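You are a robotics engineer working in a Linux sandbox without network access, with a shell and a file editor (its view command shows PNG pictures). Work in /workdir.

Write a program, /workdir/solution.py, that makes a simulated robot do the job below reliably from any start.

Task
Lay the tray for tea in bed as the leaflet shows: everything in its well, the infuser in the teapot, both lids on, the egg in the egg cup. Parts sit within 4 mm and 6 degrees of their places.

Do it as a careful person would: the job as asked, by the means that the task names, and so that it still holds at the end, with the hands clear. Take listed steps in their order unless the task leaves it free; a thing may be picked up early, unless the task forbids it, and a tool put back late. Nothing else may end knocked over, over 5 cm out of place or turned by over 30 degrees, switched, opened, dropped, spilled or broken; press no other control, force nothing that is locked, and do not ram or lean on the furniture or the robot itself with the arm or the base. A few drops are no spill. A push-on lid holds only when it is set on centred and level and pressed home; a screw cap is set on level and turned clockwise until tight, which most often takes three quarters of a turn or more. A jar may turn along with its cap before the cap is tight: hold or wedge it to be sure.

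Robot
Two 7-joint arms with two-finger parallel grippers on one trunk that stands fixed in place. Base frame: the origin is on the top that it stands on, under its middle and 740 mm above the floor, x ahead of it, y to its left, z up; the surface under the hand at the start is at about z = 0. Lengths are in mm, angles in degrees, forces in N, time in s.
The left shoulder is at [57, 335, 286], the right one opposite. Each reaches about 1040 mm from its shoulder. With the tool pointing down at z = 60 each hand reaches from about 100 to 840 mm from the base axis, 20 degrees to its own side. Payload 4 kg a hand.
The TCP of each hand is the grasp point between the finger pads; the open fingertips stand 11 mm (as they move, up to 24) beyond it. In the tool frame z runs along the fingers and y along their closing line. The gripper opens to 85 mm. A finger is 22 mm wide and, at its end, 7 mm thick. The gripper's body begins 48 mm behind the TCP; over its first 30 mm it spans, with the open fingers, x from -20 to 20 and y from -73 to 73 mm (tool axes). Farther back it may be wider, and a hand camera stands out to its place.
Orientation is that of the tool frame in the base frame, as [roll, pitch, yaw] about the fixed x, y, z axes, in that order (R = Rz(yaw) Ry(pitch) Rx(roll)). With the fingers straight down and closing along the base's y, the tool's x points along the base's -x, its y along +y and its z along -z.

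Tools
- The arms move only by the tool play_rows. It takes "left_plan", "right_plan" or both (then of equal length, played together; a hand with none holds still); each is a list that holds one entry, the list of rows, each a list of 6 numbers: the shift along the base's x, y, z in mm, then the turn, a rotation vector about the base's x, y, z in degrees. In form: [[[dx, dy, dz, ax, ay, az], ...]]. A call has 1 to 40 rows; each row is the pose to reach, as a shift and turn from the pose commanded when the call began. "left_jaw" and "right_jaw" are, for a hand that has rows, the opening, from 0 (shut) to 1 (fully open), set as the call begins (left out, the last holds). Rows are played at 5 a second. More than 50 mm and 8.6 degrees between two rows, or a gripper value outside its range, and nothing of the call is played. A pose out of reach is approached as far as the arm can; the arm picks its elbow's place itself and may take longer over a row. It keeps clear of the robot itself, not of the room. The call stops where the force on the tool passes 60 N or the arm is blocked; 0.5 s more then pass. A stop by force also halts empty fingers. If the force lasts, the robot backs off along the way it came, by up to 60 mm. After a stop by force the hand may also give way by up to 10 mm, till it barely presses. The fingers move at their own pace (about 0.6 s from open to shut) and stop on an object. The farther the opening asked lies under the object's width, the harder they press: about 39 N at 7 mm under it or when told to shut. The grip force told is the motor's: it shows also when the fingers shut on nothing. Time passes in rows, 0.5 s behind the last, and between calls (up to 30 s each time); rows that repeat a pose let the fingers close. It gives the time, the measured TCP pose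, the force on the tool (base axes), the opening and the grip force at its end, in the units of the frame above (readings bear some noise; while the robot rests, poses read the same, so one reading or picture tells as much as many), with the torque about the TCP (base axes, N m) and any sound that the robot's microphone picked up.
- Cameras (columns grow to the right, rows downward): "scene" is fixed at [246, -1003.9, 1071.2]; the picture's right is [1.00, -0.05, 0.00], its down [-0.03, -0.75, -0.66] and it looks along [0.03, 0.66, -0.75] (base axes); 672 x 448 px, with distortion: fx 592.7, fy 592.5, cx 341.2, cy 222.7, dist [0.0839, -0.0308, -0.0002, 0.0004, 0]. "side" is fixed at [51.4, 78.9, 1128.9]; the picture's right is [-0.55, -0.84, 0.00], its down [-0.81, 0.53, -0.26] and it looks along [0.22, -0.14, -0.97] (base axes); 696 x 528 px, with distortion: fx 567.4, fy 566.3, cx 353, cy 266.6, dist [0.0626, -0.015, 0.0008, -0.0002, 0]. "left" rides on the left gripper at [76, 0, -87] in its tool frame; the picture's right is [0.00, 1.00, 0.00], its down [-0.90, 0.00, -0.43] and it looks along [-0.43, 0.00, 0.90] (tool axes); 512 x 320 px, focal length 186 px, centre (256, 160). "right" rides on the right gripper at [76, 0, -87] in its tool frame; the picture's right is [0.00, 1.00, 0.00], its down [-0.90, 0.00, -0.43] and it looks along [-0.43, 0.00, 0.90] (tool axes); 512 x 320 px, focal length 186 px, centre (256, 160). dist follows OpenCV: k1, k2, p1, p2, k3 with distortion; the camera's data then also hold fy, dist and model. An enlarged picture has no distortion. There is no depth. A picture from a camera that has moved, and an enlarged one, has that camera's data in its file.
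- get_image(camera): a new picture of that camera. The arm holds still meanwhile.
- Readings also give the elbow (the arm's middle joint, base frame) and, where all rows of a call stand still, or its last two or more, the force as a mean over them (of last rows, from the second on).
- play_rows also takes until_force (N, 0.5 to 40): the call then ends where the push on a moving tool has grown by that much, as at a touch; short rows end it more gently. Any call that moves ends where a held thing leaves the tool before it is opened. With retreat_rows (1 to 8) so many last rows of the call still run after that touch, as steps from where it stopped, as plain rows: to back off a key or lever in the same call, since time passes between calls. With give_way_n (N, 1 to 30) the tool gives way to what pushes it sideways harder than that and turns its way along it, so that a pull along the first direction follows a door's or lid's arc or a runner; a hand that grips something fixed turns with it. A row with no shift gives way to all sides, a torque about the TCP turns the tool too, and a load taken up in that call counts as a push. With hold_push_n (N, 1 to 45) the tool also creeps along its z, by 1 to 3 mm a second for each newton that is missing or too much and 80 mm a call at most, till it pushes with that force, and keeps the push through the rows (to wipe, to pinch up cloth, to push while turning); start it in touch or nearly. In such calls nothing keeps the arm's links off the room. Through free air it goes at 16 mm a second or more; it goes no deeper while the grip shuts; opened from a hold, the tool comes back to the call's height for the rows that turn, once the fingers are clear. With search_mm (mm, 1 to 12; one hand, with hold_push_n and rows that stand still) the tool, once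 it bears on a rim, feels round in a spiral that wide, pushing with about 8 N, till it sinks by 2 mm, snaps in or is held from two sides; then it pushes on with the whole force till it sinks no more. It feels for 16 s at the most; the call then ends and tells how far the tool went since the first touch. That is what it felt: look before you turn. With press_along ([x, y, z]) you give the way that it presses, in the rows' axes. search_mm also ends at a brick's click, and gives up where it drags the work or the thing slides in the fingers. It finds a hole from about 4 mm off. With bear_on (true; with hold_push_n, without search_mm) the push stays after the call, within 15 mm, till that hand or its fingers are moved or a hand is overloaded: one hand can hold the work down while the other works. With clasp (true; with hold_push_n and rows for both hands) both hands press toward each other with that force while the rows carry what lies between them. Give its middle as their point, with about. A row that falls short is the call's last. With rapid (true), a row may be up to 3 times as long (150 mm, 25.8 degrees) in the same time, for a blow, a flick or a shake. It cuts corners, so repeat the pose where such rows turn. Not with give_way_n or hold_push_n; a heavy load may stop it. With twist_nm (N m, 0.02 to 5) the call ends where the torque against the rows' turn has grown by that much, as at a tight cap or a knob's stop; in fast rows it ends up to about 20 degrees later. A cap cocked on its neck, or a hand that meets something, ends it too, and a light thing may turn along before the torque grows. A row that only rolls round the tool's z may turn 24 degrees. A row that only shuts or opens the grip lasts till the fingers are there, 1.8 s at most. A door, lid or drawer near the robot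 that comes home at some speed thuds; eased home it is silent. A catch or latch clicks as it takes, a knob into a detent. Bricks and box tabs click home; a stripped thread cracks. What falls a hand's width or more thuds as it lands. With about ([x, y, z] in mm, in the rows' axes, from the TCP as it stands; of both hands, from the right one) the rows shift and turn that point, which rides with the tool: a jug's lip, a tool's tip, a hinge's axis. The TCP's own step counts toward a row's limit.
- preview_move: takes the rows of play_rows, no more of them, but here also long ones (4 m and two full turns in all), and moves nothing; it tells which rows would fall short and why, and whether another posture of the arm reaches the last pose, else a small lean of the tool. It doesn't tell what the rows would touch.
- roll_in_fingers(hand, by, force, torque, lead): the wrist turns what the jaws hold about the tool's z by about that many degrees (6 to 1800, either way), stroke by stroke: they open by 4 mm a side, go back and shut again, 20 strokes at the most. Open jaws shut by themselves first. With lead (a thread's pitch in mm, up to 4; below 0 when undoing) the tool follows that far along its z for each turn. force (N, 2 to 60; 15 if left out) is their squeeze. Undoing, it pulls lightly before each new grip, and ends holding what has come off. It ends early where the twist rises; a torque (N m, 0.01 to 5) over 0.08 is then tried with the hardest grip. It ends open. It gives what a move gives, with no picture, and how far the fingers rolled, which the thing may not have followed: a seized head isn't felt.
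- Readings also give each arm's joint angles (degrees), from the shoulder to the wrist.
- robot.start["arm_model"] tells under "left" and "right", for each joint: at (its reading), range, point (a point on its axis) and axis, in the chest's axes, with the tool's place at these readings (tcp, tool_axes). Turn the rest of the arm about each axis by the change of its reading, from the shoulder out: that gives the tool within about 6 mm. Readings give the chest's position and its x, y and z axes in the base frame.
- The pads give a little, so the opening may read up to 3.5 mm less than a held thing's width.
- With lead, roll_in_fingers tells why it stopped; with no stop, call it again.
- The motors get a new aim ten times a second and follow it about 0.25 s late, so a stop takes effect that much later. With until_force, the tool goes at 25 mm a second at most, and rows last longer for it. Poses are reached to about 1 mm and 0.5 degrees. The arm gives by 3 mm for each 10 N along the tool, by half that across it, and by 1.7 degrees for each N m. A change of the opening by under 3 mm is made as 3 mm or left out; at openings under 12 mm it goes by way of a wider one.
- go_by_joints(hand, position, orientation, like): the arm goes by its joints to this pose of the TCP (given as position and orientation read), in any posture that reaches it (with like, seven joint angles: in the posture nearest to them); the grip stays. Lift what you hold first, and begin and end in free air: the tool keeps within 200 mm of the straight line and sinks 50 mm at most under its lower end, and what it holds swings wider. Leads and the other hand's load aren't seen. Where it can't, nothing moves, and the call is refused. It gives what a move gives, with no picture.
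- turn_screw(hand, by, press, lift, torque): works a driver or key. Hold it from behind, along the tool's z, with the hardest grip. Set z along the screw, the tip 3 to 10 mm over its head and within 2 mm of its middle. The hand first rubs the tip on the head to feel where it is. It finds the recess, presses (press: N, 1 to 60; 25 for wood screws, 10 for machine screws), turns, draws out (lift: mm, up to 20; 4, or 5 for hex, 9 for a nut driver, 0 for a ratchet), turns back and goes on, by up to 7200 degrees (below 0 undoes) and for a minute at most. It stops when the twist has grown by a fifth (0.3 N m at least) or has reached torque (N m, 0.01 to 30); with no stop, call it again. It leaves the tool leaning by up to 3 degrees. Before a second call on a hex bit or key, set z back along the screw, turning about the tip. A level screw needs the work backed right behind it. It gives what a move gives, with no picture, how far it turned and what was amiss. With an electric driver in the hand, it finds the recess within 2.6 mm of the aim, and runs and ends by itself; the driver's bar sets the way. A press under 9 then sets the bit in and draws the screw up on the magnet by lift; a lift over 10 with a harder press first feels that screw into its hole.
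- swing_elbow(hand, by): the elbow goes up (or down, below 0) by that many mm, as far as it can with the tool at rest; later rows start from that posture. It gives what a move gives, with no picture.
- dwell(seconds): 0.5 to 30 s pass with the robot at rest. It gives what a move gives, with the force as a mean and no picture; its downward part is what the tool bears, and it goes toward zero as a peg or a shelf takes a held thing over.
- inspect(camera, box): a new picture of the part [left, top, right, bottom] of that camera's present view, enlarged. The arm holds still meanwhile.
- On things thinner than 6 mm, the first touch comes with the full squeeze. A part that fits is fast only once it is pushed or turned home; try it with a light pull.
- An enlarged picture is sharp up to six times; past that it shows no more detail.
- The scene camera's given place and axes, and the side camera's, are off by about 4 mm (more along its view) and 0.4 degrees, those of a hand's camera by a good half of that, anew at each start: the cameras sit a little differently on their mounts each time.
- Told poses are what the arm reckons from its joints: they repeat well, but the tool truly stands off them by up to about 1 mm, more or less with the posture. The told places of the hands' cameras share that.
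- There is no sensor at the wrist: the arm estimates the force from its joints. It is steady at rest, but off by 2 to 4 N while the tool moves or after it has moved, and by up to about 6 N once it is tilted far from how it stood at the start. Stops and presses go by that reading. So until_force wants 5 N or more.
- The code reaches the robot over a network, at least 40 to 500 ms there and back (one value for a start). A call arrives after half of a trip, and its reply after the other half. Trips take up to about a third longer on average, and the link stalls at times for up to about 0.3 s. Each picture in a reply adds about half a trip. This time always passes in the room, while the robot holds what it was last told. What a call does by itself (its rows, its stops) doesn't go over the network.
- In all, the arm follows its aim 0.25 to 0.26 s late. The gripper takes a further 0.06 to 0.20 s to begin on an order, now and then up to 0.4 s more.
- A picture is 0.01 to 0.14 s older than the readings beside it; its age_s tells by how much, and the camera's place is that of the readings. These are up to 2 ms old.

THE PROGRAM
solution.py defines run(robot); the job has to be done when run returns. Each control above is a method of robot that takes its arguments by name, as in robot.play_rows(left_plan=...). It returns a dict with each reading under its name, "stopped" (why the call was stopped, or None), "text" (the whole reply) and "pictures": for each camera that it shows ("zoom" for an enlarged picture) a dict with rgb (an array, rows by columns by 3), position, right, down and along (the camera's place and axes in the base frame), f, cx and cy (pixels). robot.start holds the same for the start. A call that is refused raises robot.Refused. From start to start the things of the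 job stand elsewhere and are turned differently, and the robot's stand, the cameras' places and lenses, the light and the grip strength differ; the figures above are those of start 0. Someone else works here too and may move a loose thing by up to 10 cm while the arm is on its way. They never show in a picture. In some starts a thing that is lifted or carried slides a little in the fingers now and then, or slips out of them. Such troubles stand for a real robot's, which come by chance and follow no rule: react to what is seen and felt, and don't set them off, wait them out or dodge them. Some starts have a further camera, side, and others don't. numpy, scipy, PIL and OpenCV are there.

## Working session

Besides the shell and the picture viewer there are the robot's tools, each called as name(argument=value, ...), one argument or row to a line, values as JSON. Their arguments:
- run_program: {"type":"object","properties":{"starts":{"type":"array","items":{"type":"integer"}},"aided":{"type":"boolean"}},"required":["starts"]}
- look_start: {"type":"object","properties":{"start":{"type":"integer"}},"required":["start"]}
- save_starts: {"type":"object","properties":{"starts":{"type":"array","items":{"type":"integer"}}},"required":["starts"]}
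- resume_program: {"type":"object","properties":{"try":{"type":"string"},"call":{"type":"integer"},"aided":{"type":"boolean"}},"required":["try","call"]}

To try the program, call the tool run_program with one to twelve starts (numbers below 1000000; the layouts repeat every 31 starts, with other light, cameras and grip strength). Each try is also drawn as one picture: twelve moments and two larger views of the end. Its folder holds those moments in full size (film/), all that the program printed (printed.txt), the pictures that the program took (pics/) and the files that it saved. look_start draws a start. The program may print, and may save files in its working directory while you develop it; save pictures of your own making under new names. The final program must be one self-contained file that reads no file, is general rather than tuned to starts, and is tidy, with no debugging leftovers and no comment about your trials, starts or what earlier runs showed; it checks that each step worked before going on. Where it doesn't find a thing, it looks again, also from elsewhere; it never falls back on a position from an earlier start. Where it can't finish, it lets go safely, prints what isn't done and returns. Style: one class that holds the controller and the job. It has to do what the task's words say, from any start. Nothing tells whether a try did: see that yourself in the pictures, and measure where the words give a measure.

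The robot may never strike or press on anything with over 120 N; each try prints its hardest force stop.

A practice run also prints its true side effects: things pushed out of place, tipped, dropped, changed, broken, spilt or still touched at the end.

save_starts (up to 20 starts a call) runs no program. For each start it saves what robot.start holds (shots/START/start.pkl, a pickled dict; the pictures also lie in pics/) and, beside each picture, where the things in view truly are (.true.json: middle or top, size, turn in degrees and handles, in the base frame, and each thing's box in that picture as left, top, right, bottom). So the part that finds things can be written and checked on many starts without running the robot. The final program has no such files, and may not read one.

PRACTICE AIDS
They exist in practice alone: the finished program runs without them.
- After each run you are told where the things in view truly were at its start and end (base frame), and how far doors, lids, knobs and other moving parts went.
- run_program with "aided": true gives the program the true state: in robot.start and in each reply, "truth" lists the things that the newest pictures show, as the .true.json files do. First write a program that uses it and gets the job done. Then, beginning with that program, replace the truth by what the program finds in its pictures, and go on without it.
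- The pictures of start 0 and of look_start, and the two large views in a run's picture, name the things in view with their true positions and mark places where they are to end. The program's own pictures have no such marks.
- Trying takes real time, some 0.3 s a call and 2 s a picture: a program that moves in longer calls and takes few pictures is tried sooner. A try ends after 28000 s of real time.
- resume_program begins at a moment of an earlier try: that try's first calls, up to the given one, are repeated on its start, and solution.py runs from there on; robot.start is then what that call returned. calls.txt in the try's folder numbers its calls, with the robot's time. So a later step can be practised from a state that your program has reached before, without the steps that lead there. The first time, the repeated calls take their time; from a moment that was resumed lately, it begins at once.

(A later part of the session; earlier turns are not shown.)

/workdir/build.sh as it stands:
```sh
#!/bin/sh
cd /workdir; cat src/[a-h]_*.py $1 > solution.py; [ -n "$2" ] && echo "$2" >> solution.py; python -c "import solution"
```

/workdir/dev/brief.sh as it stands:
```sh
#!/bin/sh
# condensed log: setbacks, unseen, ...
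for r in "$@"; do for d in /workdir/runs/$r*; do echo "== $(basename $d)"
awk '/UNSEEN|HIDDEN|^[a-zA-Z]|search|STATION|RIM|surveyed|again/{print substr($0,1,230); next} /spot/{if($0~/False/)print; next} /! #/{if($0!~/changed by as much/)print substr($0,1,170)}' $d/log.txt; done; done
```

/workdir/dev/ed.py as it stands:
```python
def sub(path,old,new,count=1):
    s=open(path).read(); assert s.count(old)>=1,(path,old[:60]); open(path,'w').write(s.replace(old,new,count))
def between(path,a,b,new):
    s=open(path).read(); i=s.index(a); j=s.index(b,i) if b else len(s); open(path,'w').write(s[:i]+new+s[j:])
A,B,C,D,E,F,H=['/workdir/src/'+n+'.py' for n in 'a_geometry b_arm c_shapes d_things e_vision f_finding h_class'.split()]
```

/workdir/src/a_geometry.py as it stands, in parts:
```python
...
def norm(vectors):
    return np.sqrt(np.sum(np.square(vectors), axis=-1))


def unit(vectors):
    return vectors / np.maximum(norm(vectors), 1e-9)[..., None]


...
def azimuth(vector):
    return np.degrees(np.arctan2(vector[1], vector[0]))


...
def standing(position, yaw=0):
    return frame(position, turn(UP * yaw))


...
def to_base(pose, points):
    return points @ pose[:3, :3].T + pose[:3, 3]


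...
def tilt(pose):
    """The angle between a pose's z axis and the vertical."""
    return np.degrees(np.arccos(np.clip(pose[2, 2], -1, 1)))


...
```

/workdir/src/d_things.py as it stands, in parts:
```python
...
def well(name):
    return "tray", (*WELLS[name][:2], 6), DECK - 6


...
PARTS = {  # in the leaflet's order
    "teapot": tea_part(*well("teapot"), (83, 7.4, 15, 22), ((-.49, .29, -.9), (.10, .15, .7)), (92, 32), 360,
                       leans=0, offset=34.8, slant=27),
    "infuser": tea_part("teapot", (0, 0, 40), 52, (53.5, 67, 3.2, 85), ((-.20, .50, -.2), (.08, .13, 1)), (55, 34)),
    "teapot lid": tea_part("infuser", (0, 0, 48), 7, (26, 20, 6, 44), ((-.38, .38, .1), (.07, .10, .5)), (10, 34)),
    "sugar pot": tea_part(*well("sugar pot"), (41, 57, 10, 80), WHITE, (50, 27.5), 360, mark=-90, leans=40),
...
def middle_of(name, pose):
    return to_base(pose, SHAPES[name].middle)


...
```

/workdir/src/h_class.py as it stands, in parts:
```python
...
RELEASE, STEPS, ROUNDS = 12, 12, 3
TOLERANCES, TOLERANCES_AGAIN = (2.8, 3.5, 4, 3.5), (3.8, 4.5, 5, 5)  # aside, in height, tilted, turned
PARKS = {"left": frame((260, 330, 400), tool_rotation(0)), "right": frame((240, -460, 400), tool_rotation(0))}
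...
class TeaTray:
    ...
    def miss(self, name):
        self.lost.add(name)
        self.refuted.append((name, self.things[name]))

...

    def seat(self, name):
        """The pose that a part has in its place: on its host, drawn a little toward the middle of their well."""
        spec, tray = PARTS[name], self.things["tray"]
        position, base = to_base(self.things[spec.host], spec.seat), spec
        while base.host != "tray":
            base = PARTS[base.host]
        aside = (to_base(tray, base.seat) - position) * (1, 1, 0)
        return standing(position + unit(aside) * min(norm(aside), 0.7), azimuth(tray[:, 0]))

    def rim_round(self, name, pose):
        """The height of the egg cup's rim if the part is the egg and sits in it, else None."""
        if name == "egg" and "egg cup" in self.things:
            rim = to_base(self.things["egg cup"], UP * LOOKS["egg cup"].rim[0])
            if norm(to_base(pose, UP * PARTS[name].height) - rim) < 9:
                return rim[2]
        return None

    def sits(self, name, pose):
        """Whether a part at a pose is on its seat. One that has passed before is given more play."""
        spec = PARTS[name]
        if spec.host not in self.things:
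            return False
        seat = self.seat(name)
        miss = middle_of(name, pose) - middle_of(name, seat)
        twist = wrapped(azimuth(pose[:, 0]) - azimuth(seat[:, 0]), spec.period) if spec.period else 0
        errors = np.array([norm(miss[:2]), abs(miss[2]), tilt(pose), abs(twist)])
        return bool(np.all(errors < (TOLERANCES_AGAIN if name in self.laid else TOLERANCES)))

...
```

```bash
cd /workdir && cat runs/032*/log.txt | cut -c1-260
```

```text
lay(infuser): the left arm was stopped: stopped in row 5 (left hand): the held thing left the tool; the commanded pose is now the measured one
lay(infuser): it isn't seen in the fingers
A | left | (225, 0, 0) | F[2. 2. 6.] | [1.  0.3 0. ] t1 w66.9 f36 | END 1.0
B | left | (285, 0, 0) | F[1. 2. 3.] | [ 0.7 -0.7  0. ] t0 w67.5 f36 | [ 0.7 -0.7  0. ] t0 w67.5 f20 | [ 1.4 -1.4  0. ] t0 w69.5 f0 | [ 1.4 -1.4  0. ] t0 w72.4 f0 | END 2.0
C | left | (285, 0, 0) | F[0. 1. 1.] | [ 0.7 -0.7  0. ] t0 w67.1 f35 | [ 0.7 -2.1  0. ] t0 w70.4 f0 | END 2.2
A | left | (270, 0, 0) | F[2. 1. 2.] | [0. 0. 0.] t0 w67.5 f36 | END 1.4
B | left | (285, 0, 0) | F[2. 1. 4.] | [0.7 0.7 0. ] t0 w66.9 f36 | [0.7 0.7 0. ] t0 w66.9 f21 | [0.7 0.7 0. ] t0 w69.3 f0 | [0.7 0.7 0. ] t0 w71.9 f0 | END 1.0
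C | left | (285, 0, 0) | F[-1.  1.  4.] | [0. 0. 0.] t0 w66.9 f36 | [1.4 1.4 0. ] t0 w70.8 f0 | END 2.0
lay(infuser): the infuser isn't where it was
B | right | (330, 0, 0) | F[-1.  3.  1.] | [-0.7 -0.7  1. ] t0 w67.6 f26 | [-0.7 -0.7  1. ] t0 w67.6 f20 | [ 1.4 -1.4  0. ] t0 w69.6 f0 | [ 1.4 -1.4  0. ] t0 w72.8 f0 | END 2.0
C | left | (270, 0, 0) | F[-1.  2.  4.] | [ 1.2 -0.7  0. ] t0 w68.0 f26 | [ 0.6 -1.9  0. ] t0 w70.8 f0 | END 2.0
A | right | (0, 0, 0) | F[-1.  2. -0.] | [-1.  -0.3  0. ] t0 w66.8 f26 | END 0.0
B | right | (330, 0, 0) | F[-0.  1.  1.] | [-0.7 -0.7  0. ] t0 w67.6 f26 | [-0.7 -0.7  0. ] t0 w67.6 f20 | [-0.7 -2.1  0. ] t0 w69.6 f0 | [-0.7 -2.1  0. ] t0 w72.8 f0 | END 2.2
C | right | (345, 0, 0) | F[-1.  1.  0.] | [-0.9 -0.5  0. ] t0 w67.6 f26 | [-1.2 -1.9  0. ] t0 w70.8 f0 | END 2.2
A | right | (15, 0, 0) | F[-0. -0.  4.] | [0. 0. 1.] t1 w68.0 f24 | END 1.0
B | right | (330, 0, 0) | F[-1.  2.  1.] | [0. 0. 1.] t0 w67.2 f26 | [-0.7 -0.7  1. ] t0 w67.2 f19 | [ 2.1 -0.7  0. ] t0 w69.2 f0 | [ 2.1 -0.7  0. ] t0 w72.4 f0 | END 2.2
C | right | (315, 0, 0) | F[1. 1. 2.] | [0. 0. 0.] t0 w68.0 f25 | [-2.2  0.1  0. ] t0 w70.8 f0 | END 2.2
```

```bash
cd /workdir && python - <<'E'
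exec(open('/workdir/dev/ed.py').read())
between(H,'    def seat(self, name):','    def rim_round','''    def well_under(self, name):
        """The middle of the well that a part, or what it sits on, goes in."""
        spec = PARTS[name]
        return to_base(self.things["tray"], spec.seat) if spec.host == "tray" else self.well_under(spec.host)

    def seat(self, name):
        """The pose that a part has in its place: on its host, drawn a little toward the middle of their well."""
        position = to_base(self.things[PARTS[name].host], PARTS[name].seat)
        aside = (self.well_under(name) - position) * (1, 1, 0)
        return standing(position + unit(aside) * min(norm(aside), 0.7), azimuth(self.things["tray"][:, 0]))

''')
sub(H,'''        errors = np.array([norm(miss[:2]), abs(miss[2]), tilt(pose), abs(twist)])''','''        aside = max(norm(miss[:2]), norm((middle_of(name, pose) - self.well_under(name))[:2]))
        errors = np.array([aside, abs(miss[2]), tilt(pose), abs(twist)])''')
sub(H,'(2.8, 3.5, 4, 3.5), (3.8, 4.5, 5, 5)','(2.9, 3.5, 4, 3), (3.8, 4.5, 5, 4.5)')
E
grep -n " egg \|egg'\|egg$" runs/031_start1017/log.txt | grep -v "egg cup\|egg ring" | cut -c1-165 | head -24; echo; sed -n '/held thing left/,/lay egg cup/p' runs/031_start1009/log.txt | cut -c1-170 | head -20; grep -n "pick timer" runs/031_start1009/log.txt
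```

```text
12:   78 surveyed [736, 632, -568] tray ERR [-0.9  0.4 -0. ] yaw -0.1 ttilt 0 leaflet ERR [-0.8 -0.1  0.1] yaw -0.1  egg ERR [ 2.3 -4.1  9.3] yaw -0.0 ttilt 98 13 [6
131:  386 #213 p95 lay egg
132:  386 #213 p95 study egg
133:        p95 egg UNSEEN s0.27 c0.37 n73 tilt 13.0 [325.5 490.    2. ] ERR [ 2.3 -4.1  9.3] yaw -0.0 ttilt 98 ?
134:lay('egg',): the egg isn't where it was
136:  397 #218 p96 lay egg
137:  397 #218 p96 search egg
138:  404 #224 p99 study egg
139:        p99 egg UNSEEN s0.31 c0.44 n76 tilt 50.3 [324.1 478.4   7.2] ERR [ 1.3 -0.8  5.5] yaw -0.0 ttilt 98 ?
140:lay('egg',): the egg isn't where it was
142:  409 #226 p100 lay egg
143:  409 #226 p100 search egg
144:  420 #233 p103 study egg
145:        p103 egg UNSEEN s0.38 c0.42 n67 tilt 61.4 [326.1 476.5   9.5] ERR [0.8 0.  3.4] yaw -0.0 ttilt 98 ?
146:lay('egg',): the egg isn't where it was
148:  427 #236 p104 lay egg
149:  427 #236 p104 search egg
150:  434 #242 p107 study egg
151:        p107 egg ok s0.87 c0.51 n67 tilt 96.2 [331.5 474.9  21.5] ERR [-1.1 -0.4 -0.4] yaw 0.0 ttilt 98 ?
152:        p108 egg ok s0.62 c0.49 n141 tilt 97.9 [331.6 475.   22. ] ERR [-0.9 -0.4 -0.7] yaw 0.0 ttilt 98 
153:  454 #250 p109 pick egg left (0, -105, 0) yaw 0 STATION
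154:        p110 egg ok s0.84 c0.66 n72 tilt 98.0 [332.3 474.8  23.1] ERR [ 0.1 -0.5  0.3] yaw 0.0 ttilt 98 
155:        p111 egg ok s0.85 c0.66 n72 tilt 98.1 [332.8 474.4  23.6] ERR [ 0.6 -0.9  0.8] yaw -0.0 ttilt 98 
156:        p112 egg ok s0.73 c0.64 n71 tilt 98.1 [332.7 474.4  23.8] ERR [ 0.7 -0.8  1. ] yaw 0.0 ttilt 98 

      ! #196 stopped in row 5 (left hand): the held thing left the tool; the commanded pose is now the  
lay('timer',): the left arm was stopped: stopped in row 5 (left hand): the held thing left the tool; the commanded pose is now the measured one
  356 #196 p84 recover 
      jaw left 0 0.0 14.2 lean 10
  357 #197 p84 lay timer
  357 #197 p84 search timer
      spot ['timer'] True lost set() [] [([357.0, 410.0, 24.0], 90)]
  367 #204 p87 study timer
        p87 timer ok s0.55 c0.47 n189 tilt 90.0 [323.2 390.9  24.4] ERR [-0.4  1.   0.4] yaw 0.3 ttilt 90 ?
        p88 timer ok s0.61 c0.40 n347 tilt 90.1 [323.6 390.5  24.1] ERR [0.  0.6 0. ] yaw 0.4 ttilt 90 
lay('timer',): no grasp takes it to its place
  384 #210 p89 recover 
  384 #210 p89 lay egg cup
116:  346 #187 p80 pick timer left (330, -10, 0) yaw 120
190:  555 #301 p128 pick timer left (180, 90, 0) yaw 0
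```

```bash
cd /workdir && ./build.sh dev/harness.py
```

```text
(no output)
```

run_program(
  starts=[1016,1020,1021,1022,1023,1024,1025,1026,1027,1028,1029,1030],
  aided=true,
)

```text
start 1016: the program ran to its end; ended at 506 s after 286 calls; force stops 0; side effects: none; picture: runs/033_start1016/film.png
truly, at the start (base frame, mm): bamboo bed tray middle [316.0, -63.0, 18.0], turned -91.0 degrees; small green teapot middle [396.0, -341.0, 54.0], turned 14.0 degrees; yellow cup middle [390.0, 250.0, 42.0], turned 180.0 degrees; white milk jug middle [586.0, -312.0, 34.0], turned 26.0 degrees; white sugar pot middle [357.0, -448.0, 33.0], turned 14.0 degrees; blue egg cup middle [318.0, 180.0, 31.0], turned 180.0 degrees; red sand timer middle [288.0, 245.0, 47.0], turned 180.0 degrees; steel infuser middle [473.0, -530.0, 28.0], turned 27.0 degrees; green teapot lid middle [242.0, -499.0, 24.0], turned 26.0 degrees; white sugar lid middle [238.0, 185.0, 24.0], turned 180.0 degrees; boiled egg middle [263.0, 337.0, 35.0], turned -29.0 degrees; tea tray leaflet middle [583.0, -24.0, 133.0], turned -94.0 degrees; white egg board middle [318.0, 240.0, 10.0], turned -90.0 degrees; white china board middle [357.0, -386.0, 4.0], turned 14.0 degrees; succulent middle [670.0, 465.0, 53.0], turned -160.0 degrees
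truly, at the end (base frame, mm): bamboo bed tray middle [316.0, -63.0, 18.0], turned -91.0 degrees; small green teapot middle [363.0, -2.0, 52.0], turned -90.0 degrees; yellow cup middle [278.0, -150.0, 40.0], turned -91.0 degrees; white milk jug middle [390.0, -132.0, 40.0], turned -90.0 degrees; white sugar pot middle [377.0, -200.0, 31.0], turned -91.0 degrees; blue egg cup middle [251.0, -31.0, 29.0], turned 149.0 degrees; red sand timer middle [253.0, 53.0, 45.0], turned 151.0 degrees; steel infuser middle [363.0, -3.0, 74.0], turned 101.0 degrees; green teapot lid middle [363.0, -2.0, 110.0], turned 115.0 degrees; white sugar lid middle [377.0, -200.0, 65.0], turned 134.0 degrees; boiled egg middle [250.0, -33.0, 53.0], turned -138.0 degrees; white egg board middle [318.0, 240.0, 10.0], turned -90.0 degrees; white china board middle [357.0, -386.0, 4.0], turned 14.0 degrees
[]

start 1020: the program ran to its end; ended at 550 s after 276 calls; force stops 0; side effects: none; picture: runs/033_start1020/film.png
truly, at the start (base frame, mm): bamboo bed tray middle [349.0, 41.0, 18.0], turned -89.0 degrees; small green teapot middle [380.0, -243.0, 54.0], turned -164.0 degrees; yellow cup middle [390.0, 350.0, 42.0], turned 180.0 degrees; white milk jug middle [399.0, -360.0, 42.0], turned -159.0 degrees; white sugar pot middle [595.0, -319.0, 25.0], turned 46.0 degrees; blue egg cup middle [406.0, 459.0, 27.0], turned -82.0 degrees; red sand timer middle [288.0, 345.0, 47.0], turned 180.0 degrees; green teapot lid middle [286.0, -407.0, 23.0], turned 107.0 degrees; white sugar lid middle [238.0, 285.0, 24.0], turned 180.0 degrees; boiled egg middle [479.0, 329.0, 27.0], turned -9.0 degrees; white egg board middle [318.0, 340.0, 10.0], turned -90.0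 degrees; tea tray leaflet middle [613.0, 51.0, 133.0], turned -87.0 degrees; white china board middle [347.0, -282.0, 4.0], turned 15.0 degrees; succulent middle [670.0, 565.0, 53.0], turned -160.0 degrees
truly, at the end (base frame, mm): bamboo bed tray middle [349.0, 41.0, 18.0], turned -89.0 degrees; small green teapot middle [393.0, 104.0, 52.0], turned -88.0 degrees; yellow cup middle [315.0, -48.0, 40.0], turned -88.0 degrees; white milk jug middle [426.0, -25.0, 40.0], turned -89.0 degrees; white sugar pot middle [415.0, -93.0, 31.0], turned -90.0 degrees; blue egg cup middle [282.0, 69.0, 29.0], turned 174.0 degrees; red sand timer middle [281.0, 153.0, 45.0], turned 152.0 degrees; steel infuser middle [394.0, 103.0, 74.0], turned 68.0 degrees; green teapot lid middle [393.0, 102.0, 110.0], turned -144.0 degrees; white sugar lid middle [415.0, -93.0, 65.0], turned 167.0 degrees; boiled egg middle [283.0, 68.0, 53.0], turned -44.0 degrees; white egg board middle [318.0, 340.0, 10.0], turned -90.0 degrees; white china board middle [347.0, -282.0, 4.0], turned 15.0 degrees
[]

start 1021: the program ran to its end; ended at 496 s after 318 calls; force stops 0; side effects: none; picture: runs/033_start1021/film.png
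truly, at the start (base frame, mm): bamboo bed tray middle [313.0, -15.0, 18.0], turned -90.0 degrees; small green teapot middle [392.0, -278.0, 54.0], turned 11.0 degrees; yellow cup middle [390.0, 300.0, 42.0], turned 180.0 degrees; white milk jug middle [627.0, -402.0, 34.0], turned -107.0 degrees; white sugar pot middle [347.0, -520.0, 25.0], turned 64.0 degrees; blue egg cup middle [318.0, 230.0, 31.0], turned 180.0 degrees; red sand timer middle [284.0, 331.0, 47.0], turned -64.0 degrees; steel infuser middle [125.0, -157.0, 28.0], turned -1.0 degrees; green teapot lid middle [253.0, -457.0, 20.0], turned 102.0 degrees; white sugar lid middle [238.0, 235.0, 24.0], turned 180.0 degrees; boiled egg middle [181.0, 420.0, 27.0], turned 166.0 degrees; tea tray leaflet middle [611.0, -12.0, 133.0], turned -89.0 degrees; white china board middle [349.0, -320.0, 4.0], turned 11.0 degrees; white egg board middle [318.0, 290.0, 10.0], turned -90.0 degrees
truly, at the end (base frame, mm): bamboo bed tray middle [313.0, -15.0, 18.0], turned -90.0 degrees; small green teapot middle [359.0, 47.0, 52.0], turned -89.0 degrees; yellow cup middle [276.0, -103.0, 40.0], turned -90.0 degrees; white milk jug middle [388.0, -83.0, 40.0], turned -90.0 degrees; white sugar pot middle [375.0, -149.0, 31.0], turned -90.0 degrees; blue egg cup middle [248.0, 15.0, 29.0], turned 124.0 degrees; red sand timer middle [248.0, 100.0, 45.0], turned -90.0 degrees; steel infuser middle [362.0, 47.0, 74.0], turned 29.0 degrees; green teapot lid middle [361.0, 47.0, 110.0], turned -153.0 degrees; white sugar lid middle [375.0, -150.0, 65.0], turned 149.0 degrees; boiled egg middle [248.0, 15.0, 53.0], turned 91.0 degrees; white egg board middle [318.0, 290.0, 10.0], turned -90.0 degrees; white china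 board middle [349.0, -320.0, 4.0], turned 11.0 degrees
[]

start 1022: the program ran to its end; ended at 451 s after 286 calls; force stops 0; side effects: none; picture: runs/033_start1022/film.png
truly, at the start (base frame, mm): bamboo bed tray middle [313.0, -15.0, 18.0], turned -90.0 degrees; small green teapot middle [389.0, -276.0, 54.0], turned 12.0 degrees; yellow cup middle [383.0, 247.0, 42.0], turned -169.0 degrees; white milk jug middle [444.0, -478.0, 34.0], turned -29.0 degrees; white sugar pot middle [553.0, -458.0, 25.0], turned 81.0 degrees; blue egg cup middle [435.0, 442.0, 23.0], turned 6.0 degrees; red sand timer middle [288.0, 295.0, 47.0], turned 180.0 degrees; steel infuser middle [192.0, -309.0, 36.0], turned -27.0 degrees; green teapot lid middle [221.0, -428.0, 24.0], turned -44.0 degrees; white sugar lid middle [238.0, 235.0, 24.0], turned 180.0 degrees; boiled egg middle [331.0, 414.0, 27.0], turned 34.0 degrees; tea tray leaflet middle [601.0, 21.0, 133.0], turned -93.0 degrees; white china board middle [347.0, -320.0, 4.0], turned 12.0 degrees; white egg board middle [318.0, 290.0, 10.0], turned -90.0 degrees; succulent middle [670.0, 515.0, 53.0], turned -160.0 degrees
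truly, at the end (base frame, mm): bamboo bed tray middle [313.0, -15.0, 18.0], turned -90.0 degrees; small green teapot middle [359.0, 47.0, 52.0], turned -89.0 degrees; yellow cup middle [276.0, -103.0, 40.0], turned -90.0 degrees; white milk jug middle [387.0, -82.0, 40.0], turned -90.0 degrees; white sugar pot middle [375.0, -150.0, 31.0], turned -91.0 degrees; blue egg cup middle [248.0, 16.0, 29.0], turned -71.0 degrees; red sand timer middle [248.0, 99.0, 45.0], turned 150.0 degrees; steel infuser middle [360.0, 46.0, 73.0], turned 19.0 degrees; green teapot lid middle [360.0, 46.0, 109.0], turned 46.0 degrees; white sugar lid middle [375.0, -150.0, 65.0], turned 134.0 degrees; boiled egg middle [248.0, 15.0, 53.0], turned -46.0 degrees; white egg board middle [318.0, 290.0, 10.0], turned -90.0 degrees; white china board middle [347.0, -320.0, 4.0], turned 12.0 degrees
[]

start 1023: the program ran to its end; ended at 427 s after 283 calls; force stops 0; side effects: none; picture: runs/033_start1023/film.png
truly, at the start (base frame, mm): bamboo bed tray middle [313.0, -15.0, 18.0], turned -90.0 degrees; small green teapot middle [389.0, -277.0, 54.0], turned 12.0 degrees; yellow cup middle [378.0, 296.0, 42.0], turned 170.0 degrees; white milk jug middle [562.0, -433.0, 34.0], turned 135.0 degrees; white sugar pot middle [352.0, -435.0, 31.0], turned -21.0 degrees; blue egg cup middle [513.0, 314.0, 23.0], turned 54.0 degrees; red sand timer middle [290.0, 325.0, 47.0], turned 56.0 degrees; steel infuser middle [198.0, -287.0, 36.0], turned -129.0 degrees; green teapot lid middle [236.0, -393.0, 24.0], turned -165.0 degrees; white sugar lid middle [201.0, 278.0, 24.0], turned 72.0 degrees; boiled egg middle [320.0, 422.0, 27.0], turned 114.0 degrees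; white egg board middle [318.0, 290.0, 10.0], turned -90.0 degrees; tea tray leaflet middle [593.0, 25.0, 133.0], turned -90.0 degrees; succulent middle [670.0, 515.0, 53.0], turned -160.0 degrees; white china board middle [347.0, -320.0, 4.0], turned 12.0 degrees
truly, at the end (base frame, mm): bamboo bed tray middle [313.0, -15.0, 18.0], turned -90.0 degrees; small green teapot middle [359.0, 48.0, 52.0], turned -90.0 degrees; yellow cup middle [275.0, -103.0, 40.0], turned -90.0 degrees; white milk jug middle [388.0, -83.0, 40.0], turned -90.0 degrees; white sugar pot middle [375.0, -150.0, 31.0], turned -90.0 degrees; blue egg cup middle [248.0, 15.0, 29.0], turned 26.0 degrees; red sand timer middle [248.0, 100.0, 45.0], turned 30.0 degrees; steel infuser middle [358.0, 48.0, 74.0], turned -100.0 degrees; green teapot lid middle [359.0, 48.0, 110.0], turned -75.0 degrees; white sugar lid middle [375.0, -150.0, 65.0], turned 27.0 degrees; boiled egg middle [248.0, 14.0, 53.0], turned 40.0 degrees; white egg board middle [318.0, 290.0, 10.0], turned -90.0 degrees; white china board middle [347.0, -320.0, 4.0], turned 12.0 degrees
[]

start 1024: the program ran to its end; ended at 476 s after 297 calls; force stops 0; side effects: none; picture: runs/033_start1024/film.png
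truly, at the start (base frame, mm): bamboo bed tray middle [313.0, -15.0, 18.0], turned -90.0 degrees; small green teapot middle [385.0, -283.0, 54.0], turned 13.0 degrees; yellow cup middle [403.0, 342.0, 42.0], turned -46.0 degrees; white milk jug middle [201.0, -300.0, 42.0], turned -152.0 degrees; white sugar pot middle [493.0, -459.0, 25.0], turned 41.0 degrees; blue egg cup middle [318.0, 230.0, 31.0], turned 180.0 degrees; red sand timer middle [288.0, 295.0, 47.0], turned 180.0 degrees; steel infuser middle [193.0, -444.0, 32.0], turned -17.0 degrees; green teapot lid middle [378.0, -521.0, 16.0], turned 38.0 degrees; white sugar lid middle [238.0, 235.0, 24.0], turned 180.0 degrees; boiled egg middle [259.0, 413.0, 27.0], turned -73.0 degrees; white egg board middle [318.0, 290.0, 10.0], turned -90.0 degrees; tea tray leaflet middle [607.0, -57.0, 133.0], turned -87.0 degrees; white china board middle [344.0, -327.0, 4.0], turned 13.0 degrees
truly, at the end (base frame, mm): bamboo bed tray middle [313.0, -15.0, 18.0], turned -90.0 degrees; small green teapot middle [360.0, 47.0, 52.0], turned -90.0 degrees; yellow cup middle [276.0, -103.0, 40.0], turned -89.0 degrees; white milk jug middle [387.0, -83.0, 40.0], turned -89.0 degrees; white sugar pot middle [376.0, -151.0, 31.0], turned -90.0 degrees; blue egg cup middle [247.0, 15.0, 29.0], turned 149.0 degrees; red sand timer middle [248.0, 101.0, 45.0], turned 150.0 degrees; steel infuser middle [358.0, 48.0, 74.0], turned 122.0 degrees; green teapot lid middle [359.0, 48.0, 110.0], turned 113.0 degrees; white sugar lid middle [375.0, -151.0, 65.0], turned 149.0 degrees; boiled egg middle [249.0, 15.0, 53.0], turned 178.0 degrees; white egg board middle [318.0, 290.0, 10.0], turned -90.0 degrees; white china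 board middle [344.0, -327.0, 4.0], turned 13.0 degrees
[]

start 1025: the program ran to its end; ended at 619 s after 340 calls; force stops 0; side effects: none; picture: runs/033_start1025/film.png
truly, at the start (base frame, mm): bamboo bed tray middle [313.0, -15.0, 18.0], turned -90.0 degrees; small green teapot middle [389.0, -277.0, 54.0], turned 12.0 degrees; yellow cup middle [391.0, 335.0, 42.0], turned -95.0 degrees; white milk jug middle [500.0, -439.0, 34.0], turned -6.0 degrees; white sugar pot middle [228.0, -282.0, 33.0], turned -75.0 degrees; blue egg cup middle [318.0, 230.0, 31.0], turned 180.0 degrees; red sand timer middle [274.0, 337.0, 47.0], turned -61.0 degrees; steel infuser middle [232.0, -378.0, 36.0], turned -43.0 degrees; green teapot lid middle [202.0, -504.0, 16.0], turned -14.0 degrees; white sugar lid middle [152.0, 415.0, 16.0], turned -20.0 degrees; boiled egg middle [287.0, 425.0, 27.0], turned -107.0 degrees; tea tray leaflet middle [610.0, -20.0, 133.0], turned -92.0 degrees; white egg board middle [318.0, 290.0, 10.0], turned -90.0 degrees; white china board middle [347.0, -320.0, 4.0], turned 12.0 degrees; succulent middle [670.0, 515.0, 53.0], turned -160.0 degrees
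truly, at the end (base frame, mm): bamboo bed tray middle [313.0, -15.0, 18.0], turned -90.0 degrees; small green teapot middle [359.0, 47.0, 52.0], turned -89.0 degrees; yellow cup middle [275.0, -103.0, 40.0], turned -90.0 degrees; white milk jug middle [388.0, -83.0, 40.0], turned -90.0 degrees; white sugar pot middle [374.0, -150.0, 31.0], turned -88.0 degrees; blue egg cup middle [247.0, 15.0, 29.0], turned 59.0 degrees; red sand timer middle [247.0, 99.0, 45.0], turned -90.0 degrees; steel infuser middle [358.0, 48.0, 74.0], turned 31.0 degrees; green teapot lid middle [358.0, 47.0, 110.0], turned 91.0 degrees; white sugar lid middle [375.0, -151.0, 65.0], turned -155.0 degrees; boiled egg middle [248.0, 15.0, 53.0], turned 177.0 degrees; white egg board middle [318.0, 290.0, 10.0], turned -90.0 degrees; white china board middle [347.0, -320.0, 4.0], turned 12.0 degrees
[]

start 1026: the program ran to its end; ended at 469 s after 275 calls; force stops 0; side effects: none; picture: runs/033_start1026/film.png
truly, at the start (base frame, mm): bamboo bed tray middle [313.0, -15.0, 18.0], turned -90.0 degrees; small green teapot middle [388.0, -278.0, 54.0], turned 13.0 degrees; yellow cup middle [390.0, 300.0, 42.0], turned 180.0 degrees; white milk jug middle [382.0, -514.0, 34.0], turned 13.0 degrees; white sugar pot middle [212.0, -316.0, 33.0], turned 20.0 degrees; blue egg cup middle [552.0, 302.0, 23.0], turned -118.0 degrees; red sand timer middle [294.0, 317.0, 47.0], turned 147.0 degrees; steel infuser middle [134.0, -82.0, 28.0], turned -76.0 degrees; green teapot lid middle [235.0, -438.0, 24.0], turned 6.0 degrees; white sugar lid middle [207.0, 262.0, 24.0], turned 169.0 degrees; boiled egg middle [289.0, 406.0, 27.0], turned 94.0 degrees; tea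 tray leaflet middle [614.0, -22.0, 133.0], turned -87.0 degrees; white china board middle [347.0, -322.0, 4.0], turned 13.0 degrees; white egg board middle [318.0, 290.0, 10.0], turned -90.0 degrees; succulent middle [670.0, 515.0, 53.0], turned -160.0 degrees
truly, at the end (base frame, mm): bamboo bed tray middle [313.0, -15.0, 18.0], turned -90.0 degrees; small green teapot middle [360.0, 47.0, 52.0], turned -90.0 degrees; yellow cup middle [275.0, -103.0, 40.0], turned -90.0 degrees; white milk jug middle [388.0, -83.0, 40.0], turned -90.0 degrees; white sugar pot middle [375.0, -151.0, 31.0], turned -89.0 degrees; blue egg cup middle [247.0, 15.0, 29.0], turned -178.0 degrees; red sand timer middle [247.0, 99.0, 45.0], turned 151.0 degrees; steel infuser middle [360.0, 46.0, 74.0], turned -47.0 degrees; green teapot lid middle [361.0, 46.0, 110.0], turned 96.0 degrees; white sugar lid middle [375.0, -150.0, 65.0], turned 124.0 degrees; boiled egg middle [248.0, 15.0, 53.0], turned 20.0 degrees; white egg board middle [318.0, 290.0, 10.0], turned -90.0 degrees; white china board middle [347.0, -322.0, 4.0], turned 13.0 degrees
[]

start 1027: the program ran to its end; ended at 444 s after 286 calls; force stops 0; side effects: none; picture: runs/033_start1027/film.png
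truly, at the start (base frame, mm): bamboo bed tray middle [346.0, -11.0, 18.0], turned -90.0 degrees; small green teapot middle [386.0, -287.0, 54.0], turned 9.0 degrees; yellow cup middle [390.0, 300.0, 42.0], turned 180.0 degrees; white milk jug middle [611.0, -391.0, 34.0], turned -156.0 degrees; white sugar pot middle [374.0, -512.0, 25.0], turned -178.0 degrees; blue egg cup middle [318.0, 230.0, 31.0], turned 180.0 degrees; red sand timer middle [299.0, 310.0, 47.0], turned -113.0 degrees; steel infuser middle [123.0, -128.0, 28.0], turned 159.0 degrees; green teapot lid middle [245.0, -456.0, 21.0], turned -31.0 degrees; white sugar lid middle [238.0, 235.0, 24.0], turned 180.0 degrees; boiled egg middle [292.0, 463.0, 19.0], turned -99.0 degrees; tea tray leaflet middle [602.0, -23.0, 133.0], turned -90.0 degrees; white egg board middle [318.0, 290.0, 10.0], turned -90.0 degrees; white china board middle [342.0, -328.0, 4.0], turned 9.0 degrees
truly, at the end (base frame, mm): bamboo bed tray middle [346.0, -11.0, 18.0], turned -90.0 degrees; small green teapot middle [393.0, 50.0, 52.0], turned -89.0 degrees; yellow cup middle [308.0, -99.0, 40.0], turned -90.0 degrees; white milk jug middle [420.0, -80.0, 40.0], turned -90.0 degrees; white sugar pot middle [408.0, -147.0, 31.0], turned -91.0 degrees; blue egg cup middle [280.0, 19.0, 29.0], turned 150.0 degrees; red sand timer middle [280.0, 103.0, 45.0], turned -90.0 degrees; steel infuser middle [395.0, 50.0, 74.0], turned -156.0 degrees; green teapot lid middle [395.0, 50.0, 110.0], turned 88.0 degrees; white sugar lid middle [407.0, -147.0, 65.0], turned 150.0 degrees; boiled egg middle [280.0, 19.0, 53.0], turned -39.0 degrees; white egg board middle [318.0, 290.0, 10.0], turned -90.0 degrees; white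 china board middle [342.0, -328.0, 4.0], turned 9.0 degrees
[]

start 1028: the program ran to its end; ended at 570 s after 361 calls; force stops 0; side effects: none; picture: runs/033_start1028/film.png
truly, at the start (base frame, mm): bamboo bed tray middle [331.0, -58.0, 18.0], turned -89.0 degrees; small green teapot middle [389.0, -332.0, 54.0], turned 15.0 degrees; yellow cup middle [390.0, 250.0, 42.0], turned 180.0 degrees; white milk jug middle [626.0, -387.0, 34.0], turned -86.0 degrees; white sugar pot middle [345.0, -530.0, 25.0], turned -49.0 degrees; blue egg cup middle [364.0, 401.0, 23.0], turned -2.0 degrees; red sand timer middle [288.0, 245.0, 47.0], turned 180.0 degrees; steel infuser middle [555.0, -473.0, 28.0], turned -163.0 degrees; green teapot lid middle [242.0, -492.0, 24.0], turned -118.0 degrees; white sugar lid middle [264.0, 418.0, 16.0], turned -47.0 degrees; boiled egg middle [152.0, 345.0, 27.0], turned -111.0 degrees; tea tray leaflet middle [576.0, -28.0, 133.0], turned -89.0 degrees; white china board middle [349.0, -377.0, 4.0], turned 15.0 degrees; white egg board middle [318.0, 240.0, 10.0], turned -90.0 degrees
truly, at the end (base frame, mm): bamboo bed tray middle [331.0, -58.0, 18.0], turned -89.0 degrees; small green teapot middle [377.0, 6.0, 52.0], turned -88.0 degrees; yellow cup middle [295.0, -147.0, 40.0], turned -89.0 degrees; white milk jug middle [408.0, -124.0, 40.0], turned -88.0 degrees; white sugar pot middle [397.0, -192.0, 31.0], turned -89.0 degrees; blue egg cup middle [265.0, -29.0, 29.0], turned -73.0 degrees; red sand timer middle [264.0, 55.0, 45.0], turned 152.0 degrees; steel infuser middle [376.0, 5.0, 74.0], turned -102.0 degrees; green teapot lid middle [375.0, 5.0, 110.0], turned -26.0 degrees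; white sugar lid middle [397.0, -193.0, 65.0], turned -106.0 degrees; boiled egg middle [265.0, -29.0, 53.0], turned 178.0 degrees; white egg board middle [318.0, 240.0, 10.0], turned -90.0 degrees; white china board middle [349.0, -377.0, 4.0], turned 15.0 degrees
[]

start 1029: the program ran to its end; ended at 710 s after 408 calls; force stops 0; side effects: none; picture: runs/033_start1029/film.png
truly, at the start (base frame, mm): bamboo bed tray middle [313.0, -15.0, 18.0], turned -90.0 degrees; small green teapot middle [384.0, -274.0, 54.0], turned 10.0 degrees; yellow cup middle [390.0, 335.0, 42.0], turned 113.0 degrees; white milk jug middle [478.0, -393.0, 42.0], turned 145.0 degrees; white sugar pot middle [140.0, -156.0, 25.0], turned 82.0 degrees; blue egg cup middle [318.0, 230.0, 31.0], turned 180.0 degrees; red sand timer middle [288.0, 295.0, 47.0], turned 180.0 degrees; steel infuser middle [158.0, -250.0, 33.0], turned 12.0 degrees; green teapot lid middle [331.0, -518.0, 16.0], turned -135.0 degrees; white sugar lid middle [217.0, 291.0, 24.0], turned 86.0 degrees; boiled egg middle [253.0, 434.0, 21.0], turned -168.0 degrees; tea tray leaflet middle [595.0, -15.0, 133.0], turned -90.0 degrees; succulent middle [670.0, 515.0, 53.0], turned -160.0 degrees; white china board middle [341.0, -316.0, 4.0], turned 10.0 degrees; white egg board middle [318.0, 290.0, 10.0], turned -90.0 degrees
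truly, at the end (base frame, mm): bamboo bed tray middle [313.0, -15.0, 18.0], turned -90.0 degrees; small green teapot middle [359.0, 48.0, 52.0], turned -89.0 degrees; yellow cup middle [276.0, -103.0, 40.0], turned -91.0 degrees; white milk jug middle [387.0, -83.0, 40.0], turned -89.0 degrees; white sugar pot middle [375.0, -150.0, 31.0], turned -90.0 degrees; blue egg cup middle [247.0, 15.0, 29.0], turned 135.0 degrees; red sand timer middle [248.0, 101.0, 45.0], turned 31.0 degrees; steel infuser middle [357.0, 49.0, 74.0], turned 85.0 degrees; green teapot lid middle [357.0, 48.0, 110.0], turned -45.0 degrees; white sugar lid middle [376.0, -150.0, 65.0], turned 2.0 degrees; boiled egg middle [248.0, 16.0, 53.0], turned 162.0 degrees; white egg board middle [318.0, 290.0, 10.0], turned -90.0 degrees; white china board middle [341.0, -316.0, 4.0], turned 10.0 degrees
[]

start 1030: the program ran to its end; ended at 593 s after 326 calls; force stops 0; side effects: none; picture: runs/033_start1030/film.png
truly, at the start (base frame, mm): bamboo bed tray middle [313.0, -115.0, 18.0], turned -90.0 degrees; small green teapot middle [389.0, -376.0, 54.0], turned 12.0 degrees; yellow cup middle [397.0, 184.0, 42.0], turned 179.0 degrees; white milk jug middle [522.0, -583.0, 34.0], turned 159.0 degrees; white sugar pot middle [346.0, -578.0, 25.0], turned 143.0 degrees; blue egg cup middle [530.0, 215.0, 23.0], turned -34.0 degrees; red sand timer middle [297.0, 222.0, 47.0], turned 10.0 degrees; steel infuser middle [205.0, -372.0, 36.0], turned -162.0 degrees; green teapot lid middle [211.0, -520.0, 24.0], turned -136.0 degrees; white sugar lid middle [395.0, 334.0, 16.0], turned 178.0 degrees; boiled egg middle [126.0, 157.0, 27.0], turned 40.0 degrees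; tea tray leaflet middle [584.0, -74.0, 133.0], turned -85.0 degrees; white china board middle [347.0, -420.0, 4.0], turned 12.0 degrees; white egg board middle [318.0, 190.0, 10.0], turned -90.0 degrees
truly, at the end (base frame, mm): bamboo bed tray middle [313.0, -115.0, 18.0], turned -90.0 degrees; small green teapot middle [360.0, -52.0, 52.0], turned -90.0 degrees; yellow cup middle [275.0, -203.0, 40.0], turned -90.0 degrees; white milk jug middle [387.0, -182.0, 40.0], turned -90.0 degrees; white sugar pot middle [375.0, -250.0, 31.0], turned -90.0 degrees; blue egg cup middle [247.0, -84.0, 29.0], turned -139.0 degrees; red sand timer middle [247.0, 0.0, 45.0], turned -90.0 degrees; steel infuser middle [360.0, -52.0, 74.0], turned -103.0 degrees; green teapot lid middle [359.0, -53.0, 110.0], turned -30.0 degrees; white sugar lid middle [375.0, -250.0, 65.0], turned 118.0 degrees; boiled egg middle [248.0, -85.0, 53.0], turned 39.0 degrees; white china board middle [347.0, -420.0, 4.0], turned 12.0 degrees; white egg board middle [318.0, 190.0, 10.0], turned -90.0 degrees
[]
```

```bash
cd /workdir && dev/brief.sh 033 | uniq -c | cut -c5-210 | grep -v "surveyed\|HIDDEN\|^  1 end\|is laid"; grep -c "pick infuser" runs/033*/log.txt | cut -d: -f2 | tr '\n' ' '; grep -c " pick " runs/033*/log.txt | cut -d: -f2 | tr '\n' ' '
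```

```text
  1 == 033_start1016
  1 TRUE teapot 0.2/1/0, infuser 1.3/-0/0, teapot lid 0.5/-0/0, sugar pot 1.7/0/0, milk jug 0.4/1/0, sugar lid 1.7/-0/0, timer 1.0/2/0, egg cup 1.1/-0/0, egg 1.3/0/1, cup 1.1/0/0
  1 == 033_start1020
  1 lay('timer',): it stands otherwise than planned
  1 TRUE teapot 0.9/1/0, infuser 0.9/-0/0, teapot lid 2.1/0/0, sugar pot 1.7/-1/0, milk jug 1.1/0/0, sugar lid 1.7/-0/0, timer 1.8/1/0, egg cup 1.1/-0/0, egg 1.9/0/0, cup 2.0/1/0
  1 == 033_start1021
  1   453 #286 p125 pick egg left (0, 0, 0) yaw 0 RIM
  1 TRUE teapot 0.0/1/0, infuser 3.0/-0/0, teapot lid 2.1/0/0, sugar pot 1.0/0/0, milk jug 0.0/0/0, sugar lid 0.5/-0/0, timer 1.0/0/0, egg cup 1.1/-0/0, egg 1.0/-0/0, cup 0.5/0/0
  1 == 033_start1022
  1 TRUE teapot 0.0/1/0, infuser 1.5/0/0, teapot lid 1.5/-0/0, sugar pot 0.0/-1/0, milk jug 1.4/0/0, sugar lid 0.5/-0/0, timer 1.4/0/0, egg cup 1.5/-0/0, egg 1.0/0/0, cup 0.5/0/0
  1 == 033_start1023
  1 TRUE teapot 1.0/0/0, infuser 1.5/0/0, teapot lid 1.1/0/0, sugar pot 0.0/0/0, milk jug 0.0/0/0, sugar lid 0.5/-0/0, timer 1.0/0/0, egg cup 1.1/-0/0, egg 1.4/-0/0, cup 0.5/0/0
  1 == 033_start1024
  1 TRUE teapot 1.0/0/0, infuser 1.5/-0/0, teapot lid 1.1/-0/0, sugar pot 1.4/0/0, milk jug 1.0/1/0, sugar lid 1.1/-0/0, timer 1.4/0/0, egg cup 0.5/-0/0, egg 2.0/-0/1, cup 0.5/1/0
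  1 == 033_start1025
  1       ! #209 MOVED egg cup [318.0, 230.0, 31.0] -> [243.0, 294.0, 31.0] tilt 0
  1         p91 egg cup UNSEEN s0.06 c0.01 n213 tilt 0.4 [317.9 229.5   8.4] ERR [ 74.9 -64.7  -0.1] yaw 0.0 ttilt 0 
  1 lay('egg cup',): the egg cup isn't where it was
  1   389 #211 p92 search egg cup
  1   518 #277 p119 pick egg right (15, 0, 0) yaw 0 RIM
  1 TRUE teapot 0.0/1/0, infuser 1.5/-0/0, teapot lid 1.1/-0/0, sugar pot 1.0/2/0, milk jug 0.0/0/0, sugar lid 1.1/0/0, timer 1.0/0/0, egg cup 0.5/-0/0, egg 1.0/-0/1, cup 0.5/0/0
  1 == 033_start1026
  1 lay('timer',): it stands otherwise than planned
  1 TRUE teapot 1.0/0/0, infuser 1.5/0/0, teapot lid 2.3/-0/0, sugar pot 1.0/1/0, milk jug 0.0/0/0, sugar lid 0.5/-0/0, timer 1.0/1/0, egg cup 0.5/0/0, egg 1.0/0/1, cup 0.5/0/0
  1 == 033_start1027
  1 TRUE teapot 1.4/1/0, infuser 3.2/0/0, teapot lid 3.2/-0/0, sugar pot 1.0/-1/0, milk jug 1.4/0/0, sugar lid 1.5/-0/0, timer 1.0/0/0, egg cup 0.5/-0/0, egg 0.0/0/0, cup 0.5/0/0
  1 == 033_start1028
  1       ! #235 MOVED egg cup [364.0, 401.0, 23.0] -> [456.0, 409.0, 23.0] tilt 0
  1         p101 egg cup UNSEEN s0.10 c0.00 n214 tilt 0.3 [363.2 401.6   0.2] ERR [-92.7  -7.3  -0.3] yaw 0.0 ttilt 0 
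  1 lay('egg cup',): the egg cup isn't where it was
  1   376 #237 p102 search egg cup
  1   490 #304 p129 pick egg right (15, 0, 0) yaw 0 RIM
  1 TRUE teapot 1.6/1/0, infuser 0.5/0/0, teapot lid 1.1/0/0, sugar pot 1.7/0/0, milk jug 1.1/1/0, sugar lid 2.0/-0/0, timer 1.3/1/0, egg cup 0.7/-0/0, egg 0.5/-0/0, cup 0.4/0/0
  1 == 033_start1029
  1       ! #162 stopped in row 9 (right hand): the held thing left the tool; the commanded pose is now the 
  1 lay('sugar lid',): the right arm was stopped: stopped in row 9 (right hand): the held thing left the tool; the commanded pose is now the measured one
  1   282 #164 p69 search sugar lid
  1       ! #208 stopped in row 5 (left hand): the held thing left the tool; the commanded pose is now the  
  1 lay('timer',): the left arm was stopped: stopped in row 5 (left hand): the held thing left the tool; the commanded pose is now the measured one
  1   359 #209 p86 search timer
  1   404 #226 p91 pick timer right (180, 75, 0) yaw 0 STATION
  1       ! #238 MOVED timer [386.0, -274.0, 24.0] -> [380.0, -272.0, 24.0] tilt 90
  1   569 #325 p132 pick egg left (195, 75, 0) yaw 0 STATION
  1 TRUE teapot 1.0/1/0, infuser 2.9/-0/0, teapot lid 2.3/0/0, sugar pot 0.0/0/0, milk jug 1.0/1/0, sugar lid 1.1/0/0, timer 1.4/1/0, egg cup 0.5/-0/0, egg 1.4/-0/0, cup 0.5/-1/0
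  1 == 033_start1030
  1       ! #247 stopped in row 5 (right hand): the held thing left the tool; the commanded pose is now the 
  1 lay('egg',): the right arm was stopped: stopped in row 5 (right hand): the held thing left the tool; the commanded pose is now the measured one
  1   438 #249 p107 search egg
  1 TRUE teapot 1.4/0/0, infuser 1.5/0/0, teapot lid 0.5/0/0, sugar pot 0.0/0/0, milk jug 1.4/0/0, sugar lid 0.5/-0/0, timer 0.0/0/0, egg cup 1.1/0/0, egg 1.0/-0/0, cup 0.5/0/0
1 1 1 1 1 1 1 1 1 2 1 1 10 11 11 10 10 10 12 11 10 13 15 11 
```

```bash
cd /workdir && ./build.sh && wc -l solution.py && tail -15 solution.py && grep -n "truth\|harness\|open(\|imwrite\|pickle" solution.py; python -c "import ast;ast.parse(open('solution.py').read());print('ok')"
```

```text
1919 solution.py
            for _ in range(ROUNDS):
                grasps = len(self.grasps)
                self.attempt(self.review)
                self.given_up.clear()
                self.lay_all()
                if len(self.grasps) == grasps:
                    break
        for hand in HANDS:
            self.attempt(self.park, hand)
        missing = [name for name in PARTS if name in self.unsure or not self.in_place(name)]
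        print("Not done, or not seen to be: " + ", ".join(missing) if missing else "The tray is laid.")


def run(robot):
    TeaTray(robot).work()
ok
```

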